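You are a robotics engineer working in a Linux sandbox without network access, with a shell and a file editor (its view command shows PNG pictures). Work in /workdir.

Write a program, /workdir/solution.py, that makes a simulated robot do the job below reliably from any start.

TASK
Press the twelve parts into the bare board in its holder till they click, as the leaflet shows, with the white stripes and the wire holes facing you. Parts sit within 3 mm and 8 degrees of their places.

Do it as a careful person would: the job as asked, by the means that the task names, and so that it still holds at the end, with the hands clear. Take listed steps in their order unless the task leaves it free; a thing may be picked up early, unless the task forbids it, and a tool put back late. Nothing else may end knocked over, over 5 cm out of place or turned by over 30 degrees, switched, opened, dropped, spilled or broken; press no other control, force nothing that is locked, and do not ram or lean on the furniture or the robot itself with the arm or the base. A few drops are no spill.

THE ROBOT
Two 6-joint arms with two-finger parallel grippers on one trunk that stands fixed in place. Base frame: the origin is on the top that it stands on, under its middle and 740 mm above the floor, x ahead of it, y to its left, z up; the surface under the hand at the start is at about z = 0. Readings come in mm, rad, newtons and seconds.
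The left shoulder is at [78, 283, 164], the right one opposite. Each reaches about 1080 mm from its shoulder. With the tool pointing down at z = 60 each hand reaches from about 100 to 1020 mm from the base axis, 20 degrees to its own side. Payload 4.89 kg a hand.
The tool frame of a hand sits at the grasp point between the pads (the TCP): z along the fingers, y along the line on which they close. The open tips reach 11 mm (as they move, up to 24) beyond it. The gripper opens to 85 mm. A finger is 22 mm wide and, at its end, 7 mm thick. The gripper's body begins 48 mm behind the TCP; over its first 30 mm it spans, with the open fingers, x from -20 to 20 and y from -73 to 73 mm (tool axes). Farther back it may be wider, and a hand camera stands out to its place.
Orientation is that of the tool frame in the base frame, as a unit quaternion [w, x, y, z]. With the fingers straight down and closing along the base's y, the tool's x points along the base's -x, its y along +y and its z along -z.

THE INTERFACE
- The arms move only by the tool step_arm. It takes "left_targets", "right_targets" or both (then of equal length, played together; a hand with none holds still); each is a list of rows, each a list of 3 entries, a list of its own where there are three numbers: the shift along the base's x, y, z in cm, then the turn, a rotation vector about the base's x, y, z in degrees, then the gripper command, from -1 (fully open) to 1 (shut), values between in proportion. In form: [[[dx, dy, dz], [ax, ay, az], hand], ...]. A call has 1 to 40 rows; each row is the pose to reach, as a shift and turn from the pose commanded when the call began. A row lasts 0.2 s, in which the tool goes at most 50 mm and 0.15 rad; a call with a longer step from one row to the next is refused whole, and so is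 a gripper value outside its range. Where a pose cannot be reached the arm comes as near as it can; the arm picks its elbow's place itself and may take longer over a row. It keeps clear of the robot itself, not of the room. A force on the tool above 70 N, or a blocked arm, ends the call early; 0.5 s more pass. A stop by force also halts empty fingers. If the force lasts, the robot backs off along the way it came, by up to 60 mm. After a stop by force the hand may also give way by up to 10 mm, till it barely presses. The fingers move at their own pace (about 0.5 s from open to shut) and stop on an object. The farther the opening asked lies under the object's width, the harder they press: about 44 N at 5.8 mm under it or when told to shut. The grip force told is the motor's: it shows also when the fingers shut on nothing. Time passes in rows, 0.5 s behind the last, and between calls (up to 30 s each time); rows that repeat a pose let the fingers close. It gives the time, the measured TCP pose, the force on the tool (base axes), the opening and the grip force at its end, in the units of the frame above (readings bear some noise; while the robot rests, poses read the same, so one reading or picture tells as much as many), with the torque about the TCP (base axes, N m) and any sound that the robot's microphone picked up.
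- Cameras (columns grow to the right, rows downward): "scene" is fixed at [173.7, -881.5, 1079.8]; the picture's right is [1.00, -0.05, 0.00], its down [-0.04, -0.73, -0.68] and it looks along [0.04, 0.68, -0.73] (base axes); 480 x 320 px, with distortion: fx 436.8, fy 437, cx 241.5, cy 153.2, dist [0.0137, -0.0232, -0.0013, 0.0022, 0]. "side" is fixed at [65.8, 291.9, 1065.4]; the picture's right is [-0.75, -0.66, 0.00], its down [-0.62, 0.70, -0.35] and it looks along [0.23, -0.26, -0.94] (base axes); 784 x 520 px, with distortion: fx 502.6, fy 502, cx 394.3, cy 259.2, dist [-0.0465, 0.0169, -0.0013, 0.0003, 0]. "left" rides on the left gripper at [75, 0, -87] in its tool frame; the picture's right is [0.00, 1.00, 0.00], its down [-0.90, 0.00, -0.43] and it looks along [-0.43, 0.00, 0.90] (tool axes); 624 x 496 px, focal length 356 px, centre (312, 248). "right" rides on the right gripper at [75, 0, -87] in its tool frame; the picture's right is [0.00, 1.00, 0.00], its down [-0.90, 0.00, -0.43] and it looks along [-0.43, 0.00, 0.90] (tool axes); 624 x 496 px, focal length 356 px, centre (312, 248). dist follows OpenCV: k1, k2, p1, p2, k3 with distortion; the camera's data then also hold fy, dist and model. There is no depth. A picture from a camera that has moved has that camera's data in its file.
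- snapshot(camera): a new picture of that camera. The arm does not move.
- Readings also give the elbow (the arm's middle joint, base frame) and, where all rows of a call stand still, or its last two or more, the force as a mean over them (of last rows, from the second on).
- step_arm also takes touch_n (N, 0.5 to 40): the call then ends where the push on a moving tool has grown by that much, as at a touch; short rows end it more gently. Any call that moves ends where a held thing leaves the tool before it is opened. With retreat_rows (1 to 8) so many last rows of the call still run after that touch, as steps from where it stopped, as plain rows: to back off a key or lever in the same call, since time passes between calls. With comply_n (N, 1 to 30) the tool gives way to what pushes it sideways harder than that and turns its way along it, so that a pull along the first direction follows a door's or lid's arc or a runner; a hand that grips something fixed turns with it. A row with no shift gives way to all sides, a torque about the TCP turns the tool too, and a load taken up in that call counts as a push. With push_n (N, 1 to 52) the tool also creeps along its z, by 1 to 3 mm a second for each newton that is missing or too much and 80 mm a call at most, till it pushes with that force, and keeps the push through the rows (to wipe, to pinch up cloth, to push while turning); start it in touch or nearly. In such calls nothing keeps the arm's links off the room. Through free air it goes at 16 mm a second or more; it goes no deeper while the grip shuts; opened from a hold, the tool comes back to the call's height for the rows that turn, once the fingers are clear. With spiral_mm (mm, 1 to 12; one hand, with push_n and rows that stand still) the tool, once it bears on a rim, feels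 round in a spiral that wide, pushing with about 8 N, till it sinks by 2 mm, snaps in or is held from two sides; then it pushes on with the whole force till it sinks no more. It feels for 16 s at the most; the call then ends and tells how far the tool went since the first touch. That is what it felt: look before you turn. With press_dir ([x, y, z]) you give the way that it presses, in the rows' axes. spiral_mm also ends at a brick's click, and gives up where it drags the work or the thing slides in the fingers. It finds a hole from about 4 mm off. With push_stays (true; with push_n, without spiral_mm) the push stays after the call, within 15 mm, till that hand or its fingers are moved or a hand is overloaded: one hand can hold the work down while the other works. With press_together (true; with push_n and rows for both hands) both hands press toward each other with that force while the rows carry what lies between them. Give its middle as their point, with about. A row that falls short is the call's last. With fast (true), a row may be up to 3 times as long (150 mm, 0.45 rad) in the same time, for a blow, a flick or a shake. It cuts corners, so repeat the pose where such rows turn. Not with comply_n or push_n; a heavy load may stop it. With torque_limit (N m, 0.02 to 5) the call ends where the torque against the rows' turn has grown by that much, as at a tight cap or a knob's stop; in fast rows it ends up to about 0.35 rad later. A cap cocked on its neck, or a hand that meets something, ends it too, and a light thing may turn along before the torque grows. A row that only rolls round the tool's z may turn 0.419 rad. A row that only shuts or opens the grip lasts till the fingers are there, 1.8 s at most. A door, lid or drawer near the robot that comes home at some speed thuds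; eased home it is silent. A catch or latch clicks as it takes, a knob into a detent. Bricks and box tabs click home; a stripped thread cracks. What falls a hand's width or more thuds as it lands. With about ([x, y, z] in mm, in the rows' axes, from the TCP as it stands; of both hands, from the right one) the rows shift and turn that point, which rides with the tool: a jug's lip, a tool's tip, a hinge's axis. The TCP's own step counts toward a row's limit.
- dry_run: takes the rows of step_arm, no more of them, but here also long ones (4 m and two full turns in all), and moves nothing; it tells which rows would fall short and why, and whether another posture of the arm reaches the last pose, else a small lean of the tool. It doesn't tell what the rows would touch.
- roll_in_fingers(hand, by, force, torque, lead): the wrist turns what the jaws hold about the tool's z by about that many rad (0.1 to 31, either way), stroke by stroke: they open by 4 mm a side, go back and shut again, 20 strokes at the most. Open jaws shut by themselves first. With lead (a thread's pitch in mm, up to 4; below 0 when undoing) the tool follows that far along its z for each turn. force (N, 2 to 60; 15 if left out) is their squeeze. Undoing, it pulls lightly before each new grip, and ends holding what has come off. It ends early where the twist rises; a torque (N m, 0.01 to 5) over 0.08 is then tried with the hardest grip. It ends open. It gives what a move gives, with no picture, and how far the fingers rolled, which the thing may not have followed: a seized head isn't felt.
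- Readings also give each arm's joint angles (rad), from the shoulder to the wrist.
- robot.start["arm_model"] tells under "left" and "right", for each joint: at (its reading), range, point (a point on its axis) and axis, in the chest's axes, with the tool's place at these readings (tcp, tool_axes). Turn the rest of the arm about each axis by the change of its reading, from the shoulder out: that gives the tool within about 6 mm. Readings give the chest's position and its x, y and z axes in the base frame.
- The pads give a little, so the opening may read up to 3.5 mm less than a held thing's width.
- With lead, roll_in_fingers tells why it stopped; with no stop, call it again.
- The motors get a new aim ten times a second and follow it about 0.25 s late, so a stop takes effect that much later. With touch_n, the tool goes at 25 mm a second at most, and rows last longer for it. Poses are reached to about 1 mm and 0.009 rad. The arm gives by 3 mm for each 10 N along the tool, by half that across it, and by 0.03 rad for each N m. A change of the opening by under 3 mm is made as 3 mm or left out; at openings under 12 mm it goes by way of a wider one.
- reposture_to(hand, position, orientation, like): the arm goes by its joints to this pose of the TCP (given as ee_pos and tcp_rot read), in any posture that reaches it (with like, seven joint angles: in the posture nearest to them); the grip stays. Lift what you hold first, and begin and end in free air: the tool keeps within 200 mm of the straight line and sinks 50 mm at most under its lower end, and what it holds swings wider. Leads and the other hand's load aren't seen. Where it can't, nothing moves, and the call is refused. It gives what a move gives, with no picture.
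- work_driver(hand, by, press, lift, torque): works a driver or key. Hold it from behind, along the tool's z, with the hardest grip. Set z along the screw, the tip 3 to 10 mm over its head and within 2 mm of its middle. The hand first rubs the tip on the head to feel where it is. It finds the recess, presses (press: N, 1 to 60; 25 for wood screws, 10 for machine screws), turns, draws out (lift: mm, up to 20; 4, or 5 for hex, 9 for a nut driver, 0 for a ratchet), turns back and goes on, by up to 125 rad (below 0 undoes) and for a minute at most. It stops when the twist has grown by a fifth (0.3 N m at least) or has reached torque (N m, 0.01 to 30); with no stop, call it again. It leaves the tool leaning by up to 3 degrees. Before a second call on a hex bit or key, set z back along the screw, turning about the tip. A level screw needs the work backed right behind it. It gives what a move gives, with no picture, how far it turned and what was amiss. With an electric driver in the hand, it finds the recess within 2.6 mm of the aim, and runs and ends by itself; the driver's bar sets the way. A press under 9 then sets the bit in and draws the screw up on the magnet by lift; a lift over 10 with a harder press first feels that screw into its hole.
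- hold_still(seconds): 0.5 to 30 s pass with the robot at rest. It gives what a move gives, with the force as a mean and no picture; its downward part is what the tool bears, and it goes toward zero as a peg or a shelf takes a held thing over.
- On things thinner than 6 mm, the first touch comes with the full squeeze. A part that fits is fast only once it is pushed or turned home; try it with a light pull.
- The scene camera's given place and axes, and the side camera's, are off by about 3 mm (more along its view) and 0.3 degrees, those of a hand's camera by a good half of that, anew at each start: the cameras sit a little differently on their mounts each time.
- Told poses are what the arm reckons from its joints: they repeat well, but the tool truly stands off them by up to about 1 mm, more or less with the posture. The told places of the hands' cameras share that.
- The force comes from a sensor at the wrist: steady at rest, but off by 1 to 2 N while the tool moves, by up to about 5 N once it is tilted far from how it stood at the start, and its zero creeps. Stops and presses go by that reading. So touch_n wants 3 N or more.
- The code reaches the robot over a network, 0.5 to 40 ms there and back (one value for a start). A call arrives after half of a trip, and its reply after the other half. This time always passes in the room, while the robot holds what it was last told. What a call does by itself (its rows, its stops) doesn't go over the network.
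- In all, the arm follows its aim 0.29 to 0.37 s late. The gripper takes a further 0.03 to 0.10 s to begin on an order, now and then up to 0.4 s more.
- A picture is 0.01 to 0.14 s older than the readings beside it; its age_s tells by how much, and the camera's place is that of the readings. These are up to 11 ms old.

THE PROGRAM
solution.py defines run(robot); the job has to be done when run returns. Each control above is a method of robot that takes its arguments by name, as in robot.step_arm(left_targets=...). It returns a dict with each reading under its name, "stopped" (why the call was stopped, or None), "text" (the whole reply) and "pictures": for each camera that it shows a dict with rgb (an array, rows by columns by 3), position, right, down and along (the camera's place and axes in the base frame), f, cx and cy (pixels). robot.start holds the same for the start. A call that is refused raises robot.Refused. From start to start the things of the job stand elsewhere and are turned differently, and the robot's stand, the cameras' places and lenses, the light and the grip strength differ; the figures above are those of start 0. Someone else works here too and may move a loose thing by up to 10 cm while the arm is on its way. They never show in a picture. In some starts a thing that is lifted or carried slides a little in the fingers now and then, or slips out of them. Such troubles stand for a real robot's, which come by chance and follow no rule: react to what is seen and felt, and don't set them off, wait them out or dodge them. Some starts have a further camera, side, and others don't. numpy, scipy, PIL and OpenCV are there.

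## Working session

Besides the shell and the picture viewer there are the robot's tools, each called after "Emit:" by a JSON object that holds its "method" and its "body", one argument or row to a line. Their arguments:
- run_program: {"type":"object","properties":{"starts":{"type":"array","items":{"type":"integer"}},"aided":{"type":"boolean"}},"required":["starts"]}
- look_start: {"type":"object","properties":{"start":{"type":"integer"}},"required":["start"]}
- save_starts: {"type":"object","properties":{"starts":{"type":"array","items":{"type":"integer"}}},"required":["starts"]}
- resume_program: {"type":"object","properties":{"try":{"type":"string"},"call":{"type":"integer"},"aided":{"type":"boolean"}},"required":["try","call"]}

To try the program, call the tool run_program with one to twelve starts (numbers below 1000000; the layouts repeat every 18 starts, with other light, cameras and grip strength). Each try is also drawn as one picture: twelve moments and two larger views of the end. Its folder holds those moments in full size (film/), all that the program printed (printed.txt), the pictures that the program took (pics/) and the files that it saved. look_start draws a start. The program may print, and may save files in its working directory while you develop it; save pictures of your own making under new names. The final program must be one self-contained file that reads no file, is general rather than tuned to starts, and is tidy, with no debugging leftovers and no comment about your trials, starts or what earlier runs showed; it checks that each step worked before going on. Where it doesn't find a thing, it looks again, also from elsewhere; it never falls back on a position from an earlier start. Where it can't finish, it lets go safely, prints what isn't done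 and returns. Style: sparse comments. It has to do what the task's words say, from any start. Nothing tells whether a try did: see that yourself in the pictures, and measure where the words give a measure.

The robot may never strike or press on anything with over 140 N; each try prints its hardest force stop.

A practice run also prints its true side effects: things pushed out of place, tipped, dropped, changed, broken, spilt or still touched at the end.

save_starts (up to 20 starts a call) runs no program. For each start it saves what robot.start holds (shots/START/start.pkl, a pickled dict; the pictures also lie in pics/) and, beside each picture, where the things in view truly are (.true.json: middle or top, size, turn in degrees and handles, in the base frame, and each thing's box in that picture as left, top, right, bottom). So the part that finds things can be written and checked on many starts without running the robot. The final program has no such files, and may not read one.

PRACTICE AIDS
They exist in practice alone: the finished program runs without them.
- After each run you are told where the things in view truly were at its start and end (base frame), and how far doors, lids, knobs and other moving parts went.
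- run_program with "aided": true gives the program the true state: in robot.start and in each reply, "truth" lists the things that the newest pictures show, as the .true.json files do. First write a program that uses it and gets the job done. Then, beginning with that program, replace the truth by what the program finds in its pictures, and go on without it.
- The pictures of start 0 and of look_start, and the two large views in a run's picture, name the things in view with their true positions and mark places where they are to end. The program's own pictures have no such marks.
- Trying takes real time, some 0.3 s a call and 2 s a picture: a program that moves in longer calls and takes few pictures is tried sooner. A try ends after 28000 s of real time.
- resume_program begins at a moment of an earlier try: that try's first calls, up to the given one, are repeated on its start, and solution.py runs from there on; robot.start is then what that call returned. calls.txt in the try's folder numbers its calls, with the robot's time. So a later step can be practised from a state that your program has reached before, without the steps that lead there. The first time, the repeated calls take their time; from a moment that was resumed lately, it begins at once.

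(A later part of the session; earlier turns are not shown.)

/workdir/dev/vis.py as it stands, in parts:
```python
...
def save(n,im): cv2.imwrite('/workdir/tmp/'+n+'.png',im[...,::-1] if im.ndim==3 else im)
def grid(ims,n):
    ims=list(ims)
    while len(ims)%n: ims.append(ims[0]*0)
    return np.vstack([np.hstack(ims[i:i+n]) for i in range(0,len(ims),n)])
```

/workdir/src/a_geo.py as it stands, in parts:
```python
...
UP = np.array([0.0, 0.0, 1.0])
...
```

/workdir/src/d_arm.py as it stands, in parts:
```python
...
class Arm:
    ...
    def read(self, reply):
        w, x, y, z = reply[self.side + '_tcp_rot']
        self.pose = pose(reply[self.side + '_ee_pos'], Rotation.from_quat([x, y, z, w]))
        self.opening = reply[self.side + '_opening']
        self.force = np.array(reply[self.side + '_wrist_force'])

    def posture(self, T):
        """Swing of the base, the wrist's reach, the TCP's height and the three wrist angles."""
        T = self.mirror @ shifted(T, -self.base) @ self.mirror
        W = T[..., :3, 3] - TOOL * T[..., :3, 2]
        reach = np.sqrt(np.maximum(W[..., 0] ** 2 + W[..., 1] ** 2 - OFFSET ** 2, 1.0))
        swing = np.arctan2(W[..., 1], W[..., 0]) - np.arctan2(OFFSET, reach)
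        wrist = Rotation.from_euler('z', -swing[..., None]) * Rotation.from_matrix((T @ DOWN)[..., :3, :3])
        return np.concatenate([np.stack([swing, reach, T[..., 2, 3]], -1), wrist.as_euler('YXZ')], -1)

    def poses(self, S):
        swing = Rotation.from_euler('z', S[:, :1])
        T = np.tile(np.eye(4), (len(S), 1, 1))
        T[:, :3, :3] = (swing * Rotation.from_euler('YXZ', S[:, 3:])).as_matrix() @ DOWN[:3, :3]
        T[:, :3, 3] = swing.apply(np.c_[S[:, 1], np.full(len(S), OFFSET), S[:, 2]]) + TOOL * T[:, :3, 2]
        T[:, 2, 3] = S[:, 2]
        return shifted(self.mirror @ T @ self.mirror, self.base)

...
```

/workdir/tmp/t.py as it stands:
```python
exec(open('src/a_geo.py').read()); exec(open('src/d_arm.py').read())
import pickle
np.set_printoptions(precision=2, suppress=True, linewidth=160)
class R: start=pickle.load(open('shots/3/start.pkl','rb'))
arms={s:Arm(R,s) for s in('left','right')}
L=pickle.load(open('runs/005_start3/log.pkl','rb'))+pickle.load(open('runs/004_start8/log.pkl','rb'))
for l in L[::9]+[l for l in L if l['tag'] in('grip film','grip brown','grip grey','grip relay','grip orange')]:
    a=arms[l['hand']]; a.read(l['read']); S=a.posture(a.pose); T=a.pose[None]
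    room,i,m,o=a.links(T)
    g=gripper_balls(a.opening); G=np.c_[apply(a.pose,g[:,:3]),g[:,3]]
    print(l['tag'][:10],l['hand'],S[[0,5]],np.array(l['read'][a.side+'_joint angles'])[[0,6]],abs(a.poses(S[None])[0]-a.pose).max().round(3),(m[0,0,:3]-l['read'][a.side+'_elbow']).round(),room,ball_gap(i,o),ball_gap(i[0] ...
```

```bash
cd /workdir && cat dev/base.py dev/board0.py dev/truth0.py dev/vis.py && cat solution.py
```

```text
import numpy as np, pickle, cv2
from scipy.spatial.transform import Rotation as Rot
np.set_printoptions(precision=2, suppress=True, linewidth=160)
DOWN = Rot.from_quat([0, 1, 0, 0])
CAM = np.array([75., 0, -87])

def rot(q):
    return Rot.from_quat([q[1], q[2], q[3], q[0]])

def down(yaw=0, pitch=0):
    return Rot.from_euler('z', yaw, degrees=True) * Rot.from_euler('y', -pitch, degrees=True) * DOWN

class Bot:
    def __init__(s, robot):
        s.robot = robot; s.r = robot.start; s.g = {'left': -1, 'right': -1}; s.log = []
        s.cmd = {h: s.pose(h) for h in s.g}
    def pose(s, h):
        return np.array(s.r[h + '_ee_pos'], float), rot(s.r[h + '_tcp_rot'])
    def step(s, h, rows, **kw):
        s.r = s.robot.step_arm(**{h + '_targets': rows}, **kw)
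        extra = [l for l in s.r['text'].split('\n') if not l.startswith(('left_', 'right_', 'chest', 'time_s')) and 'joints allow' not in l]
        if extra or s.r['stopped']: print('  !!', s.r['stopped'], extra)
        return extra
    def move(s, h, p, R, g=None, v=40, hold=2, **kw):
        if g is not None: s.g[h] = g
        p0, R0 = s.cmd[h]
        d = np.array(p, float) - p0; rv = (R * R0.inv()).as_rotvec()
        n = int(max(np.linalg.norm(d) / v, np.linalg.norm(rv) / 0.14)) + 1
        rows = [[list(d * (i + 1) / n / 10), list(np.degrees(rv) * (i + 1) / n), s.g[h]] for i in range(n)]
        rows += [rows[-1]] * hold
        ex = s.step(h, rows, **kw)
        s.cmd[h] = (np.array(p, float), R)
        if s.r['stopped'] or any('reach' in l for l in ex) or 'push_n' in kw: s.cmd[h] = s.pose(h)
    def err(s, h):
        p, R = s.pose(h)
        return p - s.cmd[h][0], np.degrees((R * s.cmd[h][1].inv()).as_rotvec())
    def snap(s, h, tag=''):
        o = s.robot.snapshot(camera=h)
        s.log.append(dict(tag=tag, hand=h, pic=o['pictures'][h], read={k: v for k, v in s.r.items() if k not in ('pictures', 'text')}, truth=o.get('truth')))
        return o['pictures'][h]
    def aim(s, h, pt, dist, yaw, pitch, tag=''):
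        R = down(yaw, pitch - 25.4)
        ax = R.apply([-0.43, 0, 0.903])
        s.move(h, np.array(pt) - ax * dist - R.apply(CAM), R)
        print(h, tag, 'err', *s.err(h))
        return s.snap(h, tag)
    def save(s):
        pickle.dump(s.log, open('log.pkl', 'wb'))
from scipy.optimize import least_squares
BOARD_Z = 30.0
SITES = [('black', -90, 48, 5, 0), ('black', -44, 48, 5, 0), ('transformer', 8, 46, 15, 12), ('sink', 75, 52, 15, 0),
         ('choke', -84, -4, 12, 6), ('film', -30, -4, 11, 0), ('brown', 36, 0, 4, 0), ('brown', 80, 0, 4, 0),
         ('relay', -30, -52, 11, 5), ('relay', 22, -52, 11, 5), ('orange', -84, -56, 6.6, 0), ('grey', 80, -56, 13.2, 0)]
HOLES = np.array([(x + i * a, y + j * b, 0.) for _, x, y, a, b in SITES for j in ((-1, 1) if b else (0,)) for i in (-1, 1)])

def frame(p=(0, 0, 0), R=None):
    T = np.eye(4); T[:3, 3] = p
    if R is not None: T[:3, :3] = R.as_matrix() if isinstance(R, Rot) else R
    return T
def flat(x, y, z, a):
    return frame((x, y, z), Rot.from_rotvec([0, 0, a]))
def twist(v):
    return frame(v[:3], Rot.from_rotvec(v[3:]))
def apply(T, X):
    return np.asarray(X, float) @ T[:3, :3].T + T[:3, 3]
inv = np.linalg.inv
def heading(T): return np.arctan2(T[1, 0], T[0, 0])

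class View:
    def __init__(s, pic, fix=np.eye(4)):
        s.rgb = pic['rgb']; s.f = pic['f']; s.c = np.array([pic['cx'], pic['cy']])
        s.told = frame(pic['position'], Rot.from_matrix(np.array([pic['right'], pic['down'], pic['along']]).T))
        s.T = s.told @ fix
    def project(s, X, T=None):
        c = apply(inv(s.T if T is None else T), X)
        return c[..., :2] / np.maximum(c[..., 2:], 1e-3) * s.f + s.c
    def sample(s, X, img=None):
        q = s.project(X).astype(np.float32)
        return cv2.remap(s.rgb if img is None else img, q[..., 0], q[..., 1], cv2.INTER_CUBIC)
    def plan(s, T, hx, hy, res):
        U, V = np.meshgrid(np.arange(-round(hx / res), round(hx / res) + 1) * res, np.arange(-round(hy / res), round(hy / res) + 1) * res)
        return s.sample(apply(T, np.stack([U, V, 0 * U], -1))), U, V

def ring(res):
    n = round(2.8 / res); g = np.arange(-n, n + 1) * res; r = np.hypot(*np.meshgrid(g, g))
    return cv2.GaussianBlur(np.where(r < 1.3, 0, np.where(r < 2.2, 1, .3)).astype(np.float32), (0, 0), .34 / res), n

def ring_score(view, T, hx, hy, res):
    im, U, V = view.plan(T, hx, hy, res); t, n = ring(res)
    return cv2.matchTemplate(im.astype(np.float32) @ np.float32([.5, .2, .3]), t, cv2.TM_CCOEFF_NORMED), U[n:-n, n:-n], V[n:-n, n:-n]

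def find_holes(view, board, reach=3.):
    ids, px = [], []
    for k, h in enumerate(HOLES):
        T = board @ frame(h)
        m, U, V = ring_score(view, T, reach + 2.8, reach + 2.8, .2)
        j, i = np.unravel_index(m.argmax(), m.shape)
        if m[j, i] < .8 or not (0 < i < m.shape[1] - 1 and 0 < j < m.shape[0] - 1): continue
        du = .1 * (m[j, i - 1] - m[j, i + 1]) / (m[j, i - 1] - 2 * m[j, i] + m[j, i + 1])
        dv = .1 * (m[j - 1, i] - m[j + 1, i]) / (m[j - 1, i] - 2 * m[j, i] + m[j + 1, i])
        ids.append(k); px.append(view.project(apply(T, [U[j, i] + du, V[j, i] + dv, 0])))
    return np.array(ids, int), np.array(px).reshape(-1, 2)

def green_patch(view, c=(300, 0)):
    im, U, V = view.plan(flat(*c, BOARD_Z, 0), 250, 450, 2.)
    r, g, b = im.astype(float).transpose(2, 0, 1)
    m = ((g > 1.25 * r + 5) & (g > 1.15 * b + 5)).astype(np.uint8)
    m = cv2.morphologyEx(m, cv2.MORPH_CLOSE, np.ones((5, 5)))
    n, lab, st, cen = cv2.connectedComponentsWithStats(m)
    k = 1 + st[1:, 4].argmax()
    return np.array([U[lab == k].mean() + c[0], V[lab == k].mean() + c[1]])

def match_board(view, c):
    m, U, V = ring_score(view, flat(*c, BOARD_Z, 0), 170, 200, .4)
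    peak = (m > .75) & (m >= cv2.dilate(m, np.ones((9, 9))))
    P = (U[peak] + c[0]) + 1j * (V[peak] + c[1]); H = HOLES[:, 0] + 1j * HOLES[:, 1]
    best = (0, None)
    for a in np.radians(np.arange(0, 360, 1.)):
        d = (P[:, None] - H * np.exp(1j * a)).ravel()
        from scipy.spatial import cKDTree
        xy = np.c_[d.real, d.imag]
        n = cKDTree(xy).query_ball_point(xy, 2.5, return_length=True)
        k = n.argmax()
        if n[k] > best[0]:
            o = d[abs(d - d[k]) < 2.5].mean(); best = (n[k], flat(o.real, o.imag, BOARD_Z, a))
    return best

def calibrate(views, board, free_z=False):
    obs = [find_holes(v, board, 4.) for v in views]
    n = len(views)
    def res(x):
        B = board @ flat(x[0], x[1], x[3], x[2] / 100); r = [x[3:4] / (10 if free_z else .3), x[4:7] / 2, x[7:10] / 1.5, x[10:] / .15]
        for k, (v, (ids, px)) in enumerate(zip(views, obs)):
            e = x[4:10] + x[10 + 6 * k:16 + 6 * k]
            r.append((v.project(apply(B, HOLES[ids]), v.told @ twist(np.r_[e[:3], e[3:] / 300])) - px).ravel() / .15)
        return np.concatenate(r)
    x = least_squares(res, np.zeros(10 + 6 * n), loss='soft_l1').x
    print('cal', [len(o[0]) for o in obs], x[:10], abs(x[10:]).max())
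    return board @ flat(x[0], x[1], x[3], x[2] / 100), twist(np.r_[x[4:7], x[7:10] / 300])
# name, width gripped along own x, height above its base
KIND = {'black': ('black capacitor', 27, 43), 'transformer': ('yellow transformer', 42, 34), 'sink': ('heat sink', 42, 36), 'choke': ('copper choke', 32, 34),
        'film': ('red film capacitor', 27, 20), 'brown': ('brown capacitor', 18, 26), 'relay': ('blue relay', 29, 22), 'orange': ('orange terminal block', 20, 20), 'grey': ('grey terminal block', 33, 20)}
GRID = {'left': {'black': (-68, 38, 0), 'relay': (0, 38, 0), 'transformer': (68, 38, 90), 'orange': (-68, -38, 0), 'brown': (0, -38, 90), 'choke': (68, -38, 0)},
        'right': {'sink': (-68, 38, 0), 'brown': (0, 38, 0), 'black': (68, 38, -90), 'film': (-68, -38, 90), 'grey': (0, -38, 0), 'relay': (68, -38, 0)}}
def gcmd(w): return float(np.clip(1 - 2 * w / 85, -1, 1))
def true_trays(things):
    out = {}
    for side, ref in (('left', 'orange'), ('right', 'grey')):
        t = [t for t in things if t['name'] == KIND[ref][0]][0]
        T = flat(*t['centre'][:2], 0, np.radians(t['yaw'])) @ inv(flat(*GRID[side][ref][:2], 0, 0))
        A, Bq = [], []
        for k, g in GRID[side].items():
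            p = apply(T, [g[0], g[1], 0])[:2]
            c = [np.array(t['centre'][:2]) for t in things if t['name'] == KIND[k][0] and np.hypot(*(t['centre'][:2] - p)) < 10]
            if c: A.append(g[0] + 1j * g[1]); Bq.append(c[0][0] + 1j * c[0][1])
        A = np.array(A); Bq = np.array(Bq)
        a = np.angle(((Bq - Bq.mean()) * (A - A.mean()).conj()).sum()); o = Bq.mean() - A.mean() * np.exp(1j * a)
        out[side] = flat(o.real, o.imag, 0, a)
    return out
import numpy as np, cv2, pickle
from scipy.spatial.transform import Rotation as Rot
np.set_printoptions(precision=2, suppress=True, linewidth=160)
def camR(p): 
    M=np.array([p['right'],p['down'],p['along']]).T
    return Rot.from_matrix(M).as_matrix()
def proj(p,X,R=None,t=None):
    R=camR(p) if R is None else R; t=p['position'] if t is None else t
    c=(np.asarray(X,float)-t)@R
    return c[...,:2]/c[...,2:]*p['f']+[p['cx'],p['cy']]
def rectify(p,c,z,half,res,yaw=0):
    u=np.arange(-half[0],half[0],res); v=np.arange(half[1],-half[1],-res)
    U,V=np.meshgrid(u,v); a=np.radians(yaw-90)
    X=np.stack([c[0]+U*np.cos(a)-V*np.sin(a),c[1]+U*np.sin(a)+V*np.cos(a),U*0+z],-1)
    q=proj(p,X).astype(np.float32)
    return cv2.remap(p['rgb'],q[...,0],q[...,1],cv2.INTER_CUBIC)
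def save(n,im): cv2.imwrite('/workdir/tmp/'+n+'.png',im[...,::-1] if im.ndim==3 else im)
def grid(ims,n):
    ims=list(ims)
    while len(ims)%n: ims.append(ims[0]*0)
    return np.vstack([np.hstack(ims[i:i+n]) for i in range(0,len(ims),n)])
import numpy as np, pickle, cv2
from scipy.spatial.transform import Rotation as Rot
np.set_printoptions(precision=2, suppress=True, linewidth=160)
DOWN = Rot.from_quat([0, 1, 0, 0])
CAM = np.array([75., 0, -87])

def rot(q):
    return Rot.from_quat([q[1], q[2], q[3], q[0]])

def down(yaw=0, pitch=0):
    return Rot.from_euler('z', yaw, degrees=True) * Rot.from_euler('y', -pitch, degrees=True) * DOWN

class Bot:
    def __init__(s, robot):
        s.robot = robot; s.r = robot.start; s.g = {'left': -1, 'right': -1}; s.log = []
        s.cmd = {h: s.pose(h) for h in s.g}
    def pose(s, h):
        return np.array(s.r[h + '_ee_pos'], float), rot(s.r[h + '_tcp_rot'])
    def step(s, h, rows, **kw):
        s.r = s.robot.step_arm(**{h + '_targets': rows}, **kw)
        extra = [l for l in s.r['text'].split('\n') if not l.startswith(('left_', 'right_', 'chest', 'time_s')) and 'joints allow' not in l]
        if extra or s.r['stopped']: print('  !!', s.r['stopped'], extra)
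        return extra
    def move(s, h, p, R, g=None, v=40, hold=2, **kw):
        if g is not None: s.g[h] = g
        p0, R0 = s.cmd[h]
        d = np.array(p, float) - p0; rv = (R * R0.inv()).as_rotvec()
        n = int(max(np.linalg.norm(d) / v, np.linalg.norm(rv) / 0.14)) + 1
        rows = [[list(d * (i + 1) / n / 10), list(np.degrees(rv) * (i + 1) / n), s.g[h]] for i in range(n)]
        rows += [rows[-1]] * hold
        ex = s.step(h, rows, **kw)
        s.cmd[h] = (np.array(p, float), R)
        if s.r['stopped'] or any('reach' in l for l in ex) or 'push_n' in kw: s.cmd[h] = s.pose(h)
    def err(s, h):
        p, R = s.pose(h)
        return p - s.cmd[h][0], np.degrees((R * s.cmd[h][1].inv()).as_rotvec())
    def snap(s, h, tag=''):
        o = s.robot.snapshot(camera=h)
        s.log.append(dict(tag=tag, hand=h, pic=o['pictures'][h], read={k: v for k, v in s.r.items() if k not in ('pictures', 'text')}, truth=o.get('truth')))
        return o['pictures'][h]
    def aim(s, h, pt, dist, yaw, pitch, tag=''):
        R = down(yaw, pitch - 25.4)
        ax = R.apply([-0.43, 0, 0.903])
        s.move(h, np.array(pt) - ax * dist - R.apply(CAM), R)
        print(h, tag, 'err', *s.err(h))
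        return s.snap(h, tag)
    def save(s):
        pickle.dump(s.log, open('log.pkl', 'wb'))
from scipy.optimize import least_squares
BOARD_Z = 30.0
SITES = [('black', -90, 48, 5, 0), ('black', -44, 48, 5, 0), ('transformer', 8, 46, 15, 12), ('sink', 75, 52, 15, 0),
         ('choke', -84, -4, 12, 6), ('film', -30, -4, 11, 0), ('brown', 36, 0, 4, 0), ('brown', 80, 0, 4, 0),
         ('relay', -30, -52, 11, 5), ('relay', 22, -52, 11, 5), ('orange', -84, -56, 6.6, 0), ('grey', 80, -56, 13.2, 0)]
HOLES = np.array([(x + i * a, y + j * b, 0.) for _, x, y, a, b in SITES for j in ((-1, 1) if b else (0,)) for i in (-1, 1)])

def frame(p=(0, 0, 0), R=None):
    T = np.eye(4); T[:3, 3] = p
    if R is not None: T[:3, :3] = R.as_matrix() if isinstance(R, Rot) else R
    return T
def flat(x, y, z, a):
    return frame((x, y, z), Rot.from_rotvec([0, 0, a]))
def twist(v):
    return frame(v[:3], Rot.from_rotvec(v[3:]))
def apply(T, X):
    return np.asarray(X, float) @ T[:3, :3].T + T[:3, 3]
inv = np.linalg.inv
def heading(T): return np.arctan2(T[1, 0], T[0, 0])

class View:
    def __init__(s, pic, fix=np.eye(4)):
        s.rgb = pic['rgb']; s.f = pic['f']; s.c = np.array([pic['cx'], pic['cy']])
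        s.told = frame(pic['position'], Rot.from_matrix(np.array([pic['right'], pic['down'], pic['along']]).T))
        s.T = s.told @ fix
    def project(s, X, T=None):
        c = apply(inv(s.T if T is None else T), X)
        return c[..., :2] / np.maximum(c[..., 2:], 1e-3) * s.f + s.c
    def sample(s, X, img=None):
        q = s.project(X).astype(np.float32)
        return cv2.remap(s.rgb if img is None else img, q[..., 0], q[..., 1], cv2.INTER_CUBIC)
    def plan(s, T, hx, hy, res):
        U, V = np.meshgrid(np.arange(-round(hx / res), round(hx / res) + 1) * res, np.arange(-round(hy / res), round(hy / res) + 1) * res)
        return s.sample(apply(T, np.stack([U, V, 0 * U], -1))), U, V

def ring(res):
    n = round(2.8 / res); g = np.arange(-n, n + 1) * res; r = np.hypot(*np.meshgrid(g, g))
    return cv2.GaussianBlur(np.where(r < 1.3, 0, np.where(r < 2.2, 1, .3)).astype(np.float32), (0, 0), .34 / res), n

def ring_score(view, T, hx, hy, res):
    im, U, V = view.plan(T, hx, hy, res); t, n = ring(res)
    return cv2.matchTemplate(im.astype(np.float32) @ np.float32([.5, .2, .3]), t, cv2.TM_CCOEFF_NORMED), U[n:-n, n:-n], V[n:-n, n:-n]

def find_holes(view, board, reach=3.):
    ids, px = [], []
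    for k, h in enumerate(HOLES):
        T = board @ frame(h)
        m, U, V = ring_score(view, T, reach + 2.8, reach + 2.8, .2)
        j, i = np.unravel_index(m.argmax(), m.shape)
        if m[j, i] < .8 or not (0 < i < m.shape[1] - 1 and 0 < j < m.shape[0] - 1): continue
        du = .1 * (m[j, i - 1] - m[j, i + 1]) / (m[j, i - 1] - 2 * m[j, i] + m[j, i + 1])
        dv = .1 * (m[j - 1, i] - m[j + 1, i]) / (m[j - 1, i] - 2 * m[j, i] + m[j + 1, i])
        ids.append(k); px.append(view.project(apply(T, [U[j, i] + du, V[j, i] + dv, 0])))
    return np.array(ids, int), np.array(px).reshape(-1, 2)

def green_patch(view, c=(300, 0)):
    im, U, V = view.plan(flat(*c, BOARD_Z, 0), 250, 450, 2.)
    r, g, b = im.astype(float).transpose(2, 0, 1)
    m = ((g > 1.25 * r + 5) & (g > 1.15 * b + 5)).astype(np.uint8)
    m = cv2.morphologyEx(m, cv2.MORPH_CLOSE, np.ones((5, 5)))
    n, lab, st, cen = cv2.connectedComponentsWithStats(m)
    k = 1 + st[1:, 4].argmax()
    return np.array([U[lab == k].mean() + c[0], V[lab == k].mean() + c[1]])

def match_board(view, c):
    m, U, V = ring_score(view, flat(*c, BOARD_Z, 0), 170, 200, .4)
    peak = (m > .75) & (m >= cv2.dilate(m, np.ones((9, 9))))
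    P = (U[peak] + c[0]) + 1j * (V[peak] + c[1]); H = HOLES[:, 0] + 1j * HOLES[:, 1]
    best = (0, None)
    for a in np.radians(np.arange(0, 360, 1.)):
        d = (P[:, None] - H * np.exp(1j * a)).ravel()
        from scipy.spatial import cKDTree
        xy = np.c_[d.real, d.imag]
        n = cKDTree(xy).query_ball_point(xy, 2.5, return_length=True)
        k = n.argmax()
        if n[k] > best[0]:
            o = d[abs(d - d[k]) < 2.5].mean(); best = (n[k], flat(o.real, o.imag, BOARD_Z, a))
    return best

def calibrate(views, board, free_z=False):
    obs = [find_holes(v, board, 4.) for v in views]
    n = len(views)
    def res(x):
        B = board @ flat(x[0], x[1], x[3], x[2] / 100); r = [x[3:4] / (10 if free_z else .3), x[4:7] / 2, x[7:10] / 1.5, x[10:] / .15]
        for k, (v, (ids, px)) in enumerate(zip(views, obs)):
            e = x[4:10] + x[10 + 6 * k:16 + 6 * k]
            r.append((v.project(apply(B, HOLES[ids]), v.told @ twist(np.r_[e[:3], e[3:] / 300])) - px).ravel() / .15)
        return np.concatenate(r)
    x = least_squares(res, np.zeros(10 + 6 * n), loss='soft_l1').x
    print('cal', [len(o[0]) for o in obs], x[:10], abs(x[10:]).max())
    return board @ flat(x[0], x[1], x[3], x[2] / 100), twist(np.r_[x[4:7], x[7:10] / 300])
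# name, width gripped along own x, height above its base
KIND = {'black': ('black capacitor', 27, 43), 'transformer': ('yellow transformer', 42, 34), 'sink': ('heat sink', 42, 36), 'choke': ('copper choke', 32, 34),
        'film': ('red film capacitor', 27, 20), 'brown': ('brown capacitor', 18, 26), 'relay': ('blue relay', 29, 22), 'orange': ('orange terminal block', 20, 20), 'grey': ('grey terminal block', 33, 20)}
GRID = {'left': {'black': (-68, 38, 0), 'relay': (0, 38, 0), 'transformer': (68, 38, 90), 'orange': (-68, -38, 0), 'brown': (0, -38, 90), 'choke': (68, -38, 0)},
        'right': {'sink': (-68, 38, 0), 'brown': (0, 38, 0), 'black': (68, 38, -90), 'film': (-68, -38, 90), 'grey': (0, -38, 0), 'relay': (68, -38, 0)}}
def gcmd(w): return float(np.clip(1 - 2 * w / 85, -1, 1))
def true_trays(things):
    out = {}
    for side, ref in (('left', 'orange'), ('right', 'grey')):
        t = [t for t in things if t['name'] == KIND[ref][0]][0]
        T = flat(*t['centre'][:2], 0, np.radians(t['yaw'])) @ inv(flat(*GRID[side][ref][:2], 0, 0))
        A, Bq = [], []
        for k, g in GRID[side].items():
            p = apply(T, [g[0], g[1], 0])[:2]
            c = [np.array(t['centre'][:2]) for t in things if t['name'] == KIND[k][0] and np.hypot(*(t['centre'][:2] - p)) < 10]
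            if c: A.append(g[0] + 1j * g[1]); Bq.append(c[0][0] + 1j * c[0][1])
        A = np.array(A); Bq = np.array(Bq)
        a = np.angle(((Bq - Bq.mean()) * (A - A.mean()).conj()).sum()); o = Bq.mean() - A.mean() * np.exp(1j * a)
        out[side] = flat(o.real, o.imag, 0, a)
    return out
def dry(b, h, poses, g=0):
    p0, R0 = b.cmd[h]
    rows = [[list((np.array(p) - p0) / 10), list(np.degrees((R * R0.inv()).as_rotvec())), g] for p, R in poses]
    return b.robot.dry_run(**{h + '_targets': rows})
def run(robot):
    b = Bot(robot)
    trays = true_trays(robot.start['truth'])
    PARK = {'left': [400, 450, 330], 'right': [400, -450, 330]}
    for h in PARK:
        b.move(h, [*b.cmd[h][0][:2], 350], DOWN); b.move(h, PARK[h], DOWN)
    o = dry(b, 'left', [([400, 400, 50], DOWN), ([300, 400, 50], DOWN), ([200, 400, 50], DOWN), ([400, 400, 50], DOWN)]); print(o)
    o = dry(b, 'left', [([400, 400, 50], down(100)), ([400, 400, 50], down(179)), ([400, 400, 50], down(-100))]); print(o)
    o = dry(b, 'left', [([400, 400, 50], down(-100)), ([400, 400, 50], down(-179)), ([400, 400, 50], down(100))]); print(o)
    o = dry(b, 'left', [([400, 400, 50], DOWN)]); print(o)
    c = green_patch(View(b.aim('right', [300, -50, 30], 420, 0, 10, 'over')))
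    B = flat(*c, BOARD_Z, -np.pi / 2); Bs = {}
    for h in ('right', 'left'):
        V = [View(b.aim(h, apply(B, [0, 0, 0]) + down(yaw).apply([-15, 0, 0]), dist, yaw, 25.4, 'board')) for yaw, dist in [(0, 220), (90, 200), (-90, 200)]]
        Bs[h] = calibrate(V, match_board(V[0], B[:2, 3])[1])
        b.move(h, PARK[h], DOWN)
    pickle.dump((Bs, trays), open('cal.pkl', 'wb'))
    order = ['left', 'right', 'left', 'right', 'left', 'right', 'left', 'right', 'left', 'right', 'left', 'right']
    offs = [(0,0,0),(2,0,0),(0,2,0),(-2,1,0),(1.5,1.5,0),(0,0,180),(0,0,180),(0,0,12),(0,-3,0),(0,0,4),(0,0,0),(1,0,180)]
    for (k, x, y, _, _), h, off in list(zip(SITES, order, offs)):
        if k == 'orange': continue
        g = GRID[h][k]; P = trays[h] @ flat(g[0], g[1], 11, np.radians(g[2]))
        yaw = np.degrees(heading(P)) + 90; yaw = (yaw + 180) % 360 - 180
        if off[2] == 180 and k != 'grey': yaw -= 180 * np.sign(yaw)
        name, w, H = KIND[k]; H += 2
        zt = H + 24 - 16
        print('==', k, h, off)
        b.move(h, [*P[:2, 3], 130], down(yaw), g=gcmd(w + 24))
        b.move(h, [*P[:2, 3], 11 + zt + 35], down(yaw)); b.snap(h, 'pre ' + k)
        b.move(h, [*P[:2, 3], 11 + zt], down(yaw), v=15)
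        b.move(h, [*P[:2, 3], 11 + zt], down(yaw), g=1, hold=4); b.snap(h, 'grip ' + k)
        b.move(h, [*P[:2, 3], 130], down(yaw), v=25)
        B = Bs[h][0]; p = apply(B, [x + off[0], y + off[1], 0]); R = down(np.degrees(heading(B)) + 90 + (off[2] if off[2] < 90 else 165 * (k == 'grey')))
        b.move(h, [p[0], p[1], 130], R)
        if k == 'grey':
            R = down(15) * R; b.move(h, [p[0], p[1], 130], R)
        b.move(h, [p[0], p[1], 30 + zt + 10], R); b.snap(h, 'hover ' + k)
        t = b.r['time_s']
        b.move(h, [p[0], p[1], 30 + zt + 6], R)
        b.step(h, [[[0, 0, 0], [0, 0, 0], 1]] * 3, push_n=22, spiral_mm=4)
        print(b.pose(h)[0] - [p[0], p[1], 30 + zt], b.r[h + '_wrist_force'], b.r[h + '_wrist_torque'], b.r['time_s'] - t)
        b.snap(h, 'in ' + k); b.cmd[h] = b.pose(h)
        b.move(h, b.pose(h)[0], R, g=gcmd(w + 12), hold=3)
        b.move(h, [p[0], p[1], 130], R); b.snap(h, 'after ' + k)
        b.move(h, PARK[h], down(20) if k == 'grey' else DOWN, g=-1)
        b.save()
```

```bash
cd /workdir && python - <<'E'
s=open('src/d_arm.py').read()
s=s.replace("Rotation.from_euler('z', -swing[..., None]) *","Rotation.from_rotvec(-swing[..., None] * UP) *")
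s=s.replace("swing = Rotation.from_euler('z', S[:, :1])","swing = Rotation.from_rotvec(S[:, :1] * UP)")
open('src/d_arm.py','w').write(s)
E
python tmp/t.py
```

```text
over right [ 0.63 -0.62] [0.63 0.61] 0.0 [ 4. -6. -1.] [198.13] [282.47] 304.0
hover blac left [ 0.49 -0.49] [0.49 0.49] 0.0 [ 3.  6. -0.] [187.84] [195.76] 249.0
grip trans left [-0.03 -1.82] [-0.03  1.82] 0.0 [-0.  7.  0.] [68.61] [104.24] 161.0
pre choke left [ 0.05 -0.34] [0.04 0.34] 0.0 [-0.  7. -1.] [48.15] [87.9] 69.0
after film right [ 0.83 -0.83] [0.83 0.83] 0.0 [ 5. -4.  0.] [238.85] [256.99] 359.0
in brown right [ 0.68 -0.52] [0.67 0.51] 0.0 [ 5. -5. -0.] [187.47] [195.62] 260.0
hover rela right [ 0.84 -0.76] [0.84 0.76] 0.0 [ 6. -5. -0.] [208.81] [209.42] 293.0
board right [ 0.78 -0.78] [0.78 0.78] 0.0 [ 5. -5. -0.] [238.88] [247.09] 341.0
board right [ 0.92 -2.52] [0.92 2.52] 0.0 [ 5. -5. -0.] [96.02] [278.4] 398.0
board left [ 0.37 -1.97] [0.36 1.97] 0.0 [ 3.  7. -0.] [158.33] [204.] 276.0
side black right [0.29 1.15] [ 0.29 -1.15] 0.0 [ 1. -7. -0.] [75.13] [162.4] 270.0
side black left [0.29 1.13] [ 0.29 -1.13] 0.0 [2. 6. 0.] [75.61] [163.] 271.0
held trans left [ 0.6 -0.6] [0.6 0.6] 0.0 [4. 6. 0.] [205.71] [256.43] 310.0
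grip sink right [ 0.26 -0.06] [0.26 0.06] 0.0 [ 1. -7. -0.] [106.62] [136.52] 169.0
at choke left [ 0.16 -0.6 ] [0.16 0.59] 0.0 [1. 7. 0.] [46.42] [85.52] 106.0
pre film right [0.28 1.5 ] [ 0.28 -1.5 ] 0.0 [ 3. -6.  0.] [57.36] [95.15] 123.0
after film right [ 0.83 -0.83] [0.83 0.83] 0.0 [ 5. -5. -1.] [239.7] [264.97] 362.0
in brown left [ 0.78 -0.78] [0.78 0.78] 0.0 [ 5.  5. -0.] [239.43] [230.96] 336.0
hover brow right [ 0.65 -0.65] [0.65 0.65] 0.0 [ 4. -6. -0.] [189.88] [197.13] 263.0
side relay right [0.29 1.14] [ 0.29 -1.14] 0.0 [ 3. -7. -0.] [74.72] [167.46] 273.0
side relay left [0.29 1.14] [ 0.29 -1.14] 0.0 [1. 7. 0.] [75.55] [168.02] 272.0
side orang right [0.29 1.15] [ 0.29 -1.15] 0.0 [ 2. -7.  0.] [74.08] [168.28] 273.0
held grey right [ 0.6 -0.6] [0.6 0.6] 0.0 [ 4. -6. -0.] [204.77] [255.42] 309.0
grip film right [ 0.25 -1.37] [0.25 1.38] 0.0 [ 2. -7. -1.] [-10.7] [34.43] 58.0
grip brown left [-0.29  1.57] [-0.29 -1.58] 0.0 [-2.  7.  1.] [-10.37] [34.31] 45.0
grip brown right [0.05 0.39] [ 0.05 -0.39] 0.0 [ 0. -7.  0.] [32.42] [73.61] 89.0
grip relay left [-0.29  0.01] [-0.29 -0.01] 0.0 [-2.  7.  0.] [28.46] [70.21] 87.0
grip relay right [-0.44  0.88] [-0.44 -0.87] 0.0 [-2. -6.  0.] [-8.28] [35.96] 18.0
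grip grey right [-0.12  0.56] [-0.13 -0.56] 0.0 [-1. -7.  0.] [11.14] [55.07] 3.0
grip film right [0.28 1.5 ] [ 0.28 -1.5 ] 0.0 [ 2. -7. -1.] [34.44] [75.2] 131.0
grip brown left [-0.12 -1.89] [-0.12  1.89] 0.0 [-0.  7. -1.] [-7.49] [37.94] 68.0
grip brown right [0.05 0.16] [ 0.05 -0.16] 0.0 [ 1. -7.  0.] [77.37] [111.64] 143.0
grip relay left [-0.2  -0.23] [-0.2   0.23] 0.0 [-1.  6. -1.] [31.87] [73.06] 91.0
grip relay right [-0.29  0.5 ] [-0.29 -0.5 ] 0.0 [-2. -8. -0.] [-0.21] [45.74] 53.0
grip orang left [-0.53  0.1 ] [-0.53 -0.1 ] 0.0 [-3.  7.  1.] [16.23] [56.79] 14.0
grip grey right [-0.    0.21] [-0.01 -0.21] 0.0 [-0. -7. -0.] [9.39] [54.32] 64.0
```

View /workdir/start0/pics/000_side.png

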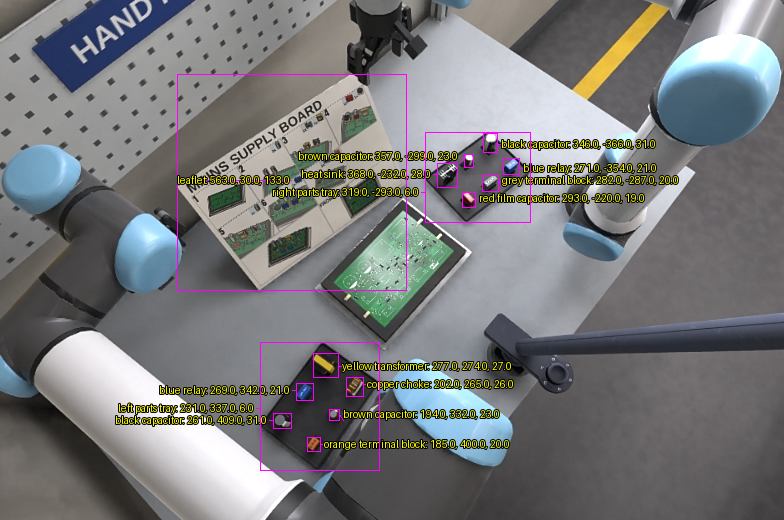

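View /workdir/start0/pics/000_scene.png

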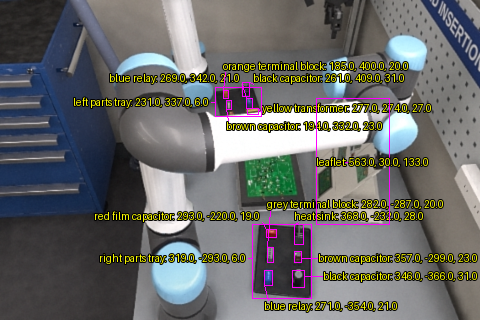

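```bash
cd /workdir && cat > tmp/v.py <<'E'
exec(open('dev/vis.py').read())
L=pickle.load(open('runs/005_start3/log.pkl','rb'))
print([ (i,l['tag']) for i,l in enumerate(L)])
P=[l for l in L if l['tag'].startswith('pre')]
save('a',grid([l['pic']['rgb'] for l in P[:11:1]][1:10],3))
E
python tmp/v.py
```

```text
[(0, 'over'), (1, 'board'), (2, 'board'), (3, 'board'), (4, 'board'), (5, 'board'), (6, 'board'), (7, 'pre black'), (8, 'grip black'), (9, 'hover black'), (10, 'in black'), (11, 'after black'), (12, 'pre black'), (13, 'grip black'), (14, 'hover black'), (15, 'in black'), (16, 'after black'), (17, 'pre transformer'), (18, 'grip transformer'), (19, 'hover transformer'), (20, 'in transformer'), (21, 'after transformer'), (22, 'pre sink'), (23, 'grip sink'), (24, 'hover sink'), (25, 'in sink'), (26, 'after sink'), (27, 'pre choke'), (28, 'grip choke'), (29, 'hover choke'), (30, 'in choke'), (31, 'after choke'), (32, 'pre film'), (33, 'grip film'), (34, 'hover film'), (35, 'in film'), (36, 'after film'), (37, 'pre brown'), (38, 'grip brown'), (39, 'hover brown'), (40, 'in brown'), (41, 'after brown'), (42, 'pre brown'), (43, 'grip brown'), (44, 'hover brown'), (45, 'in brown'), (46, 'after brown'), (47, 'pre relay'), (48, 'grip relay'), (49, 'hover relay'), (50, 'in relay'), (51, 'after relay'), (52, 'pre relay'), (53, 'grip relay'), (54, 'hover relay'), (55, 'in relay'), (56, 'after relay'), (57, 'pre grey'), (58, 'grip grey'), (59, 'hover grey'), (60, 'in grey'), (61, 'after grey')]
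```

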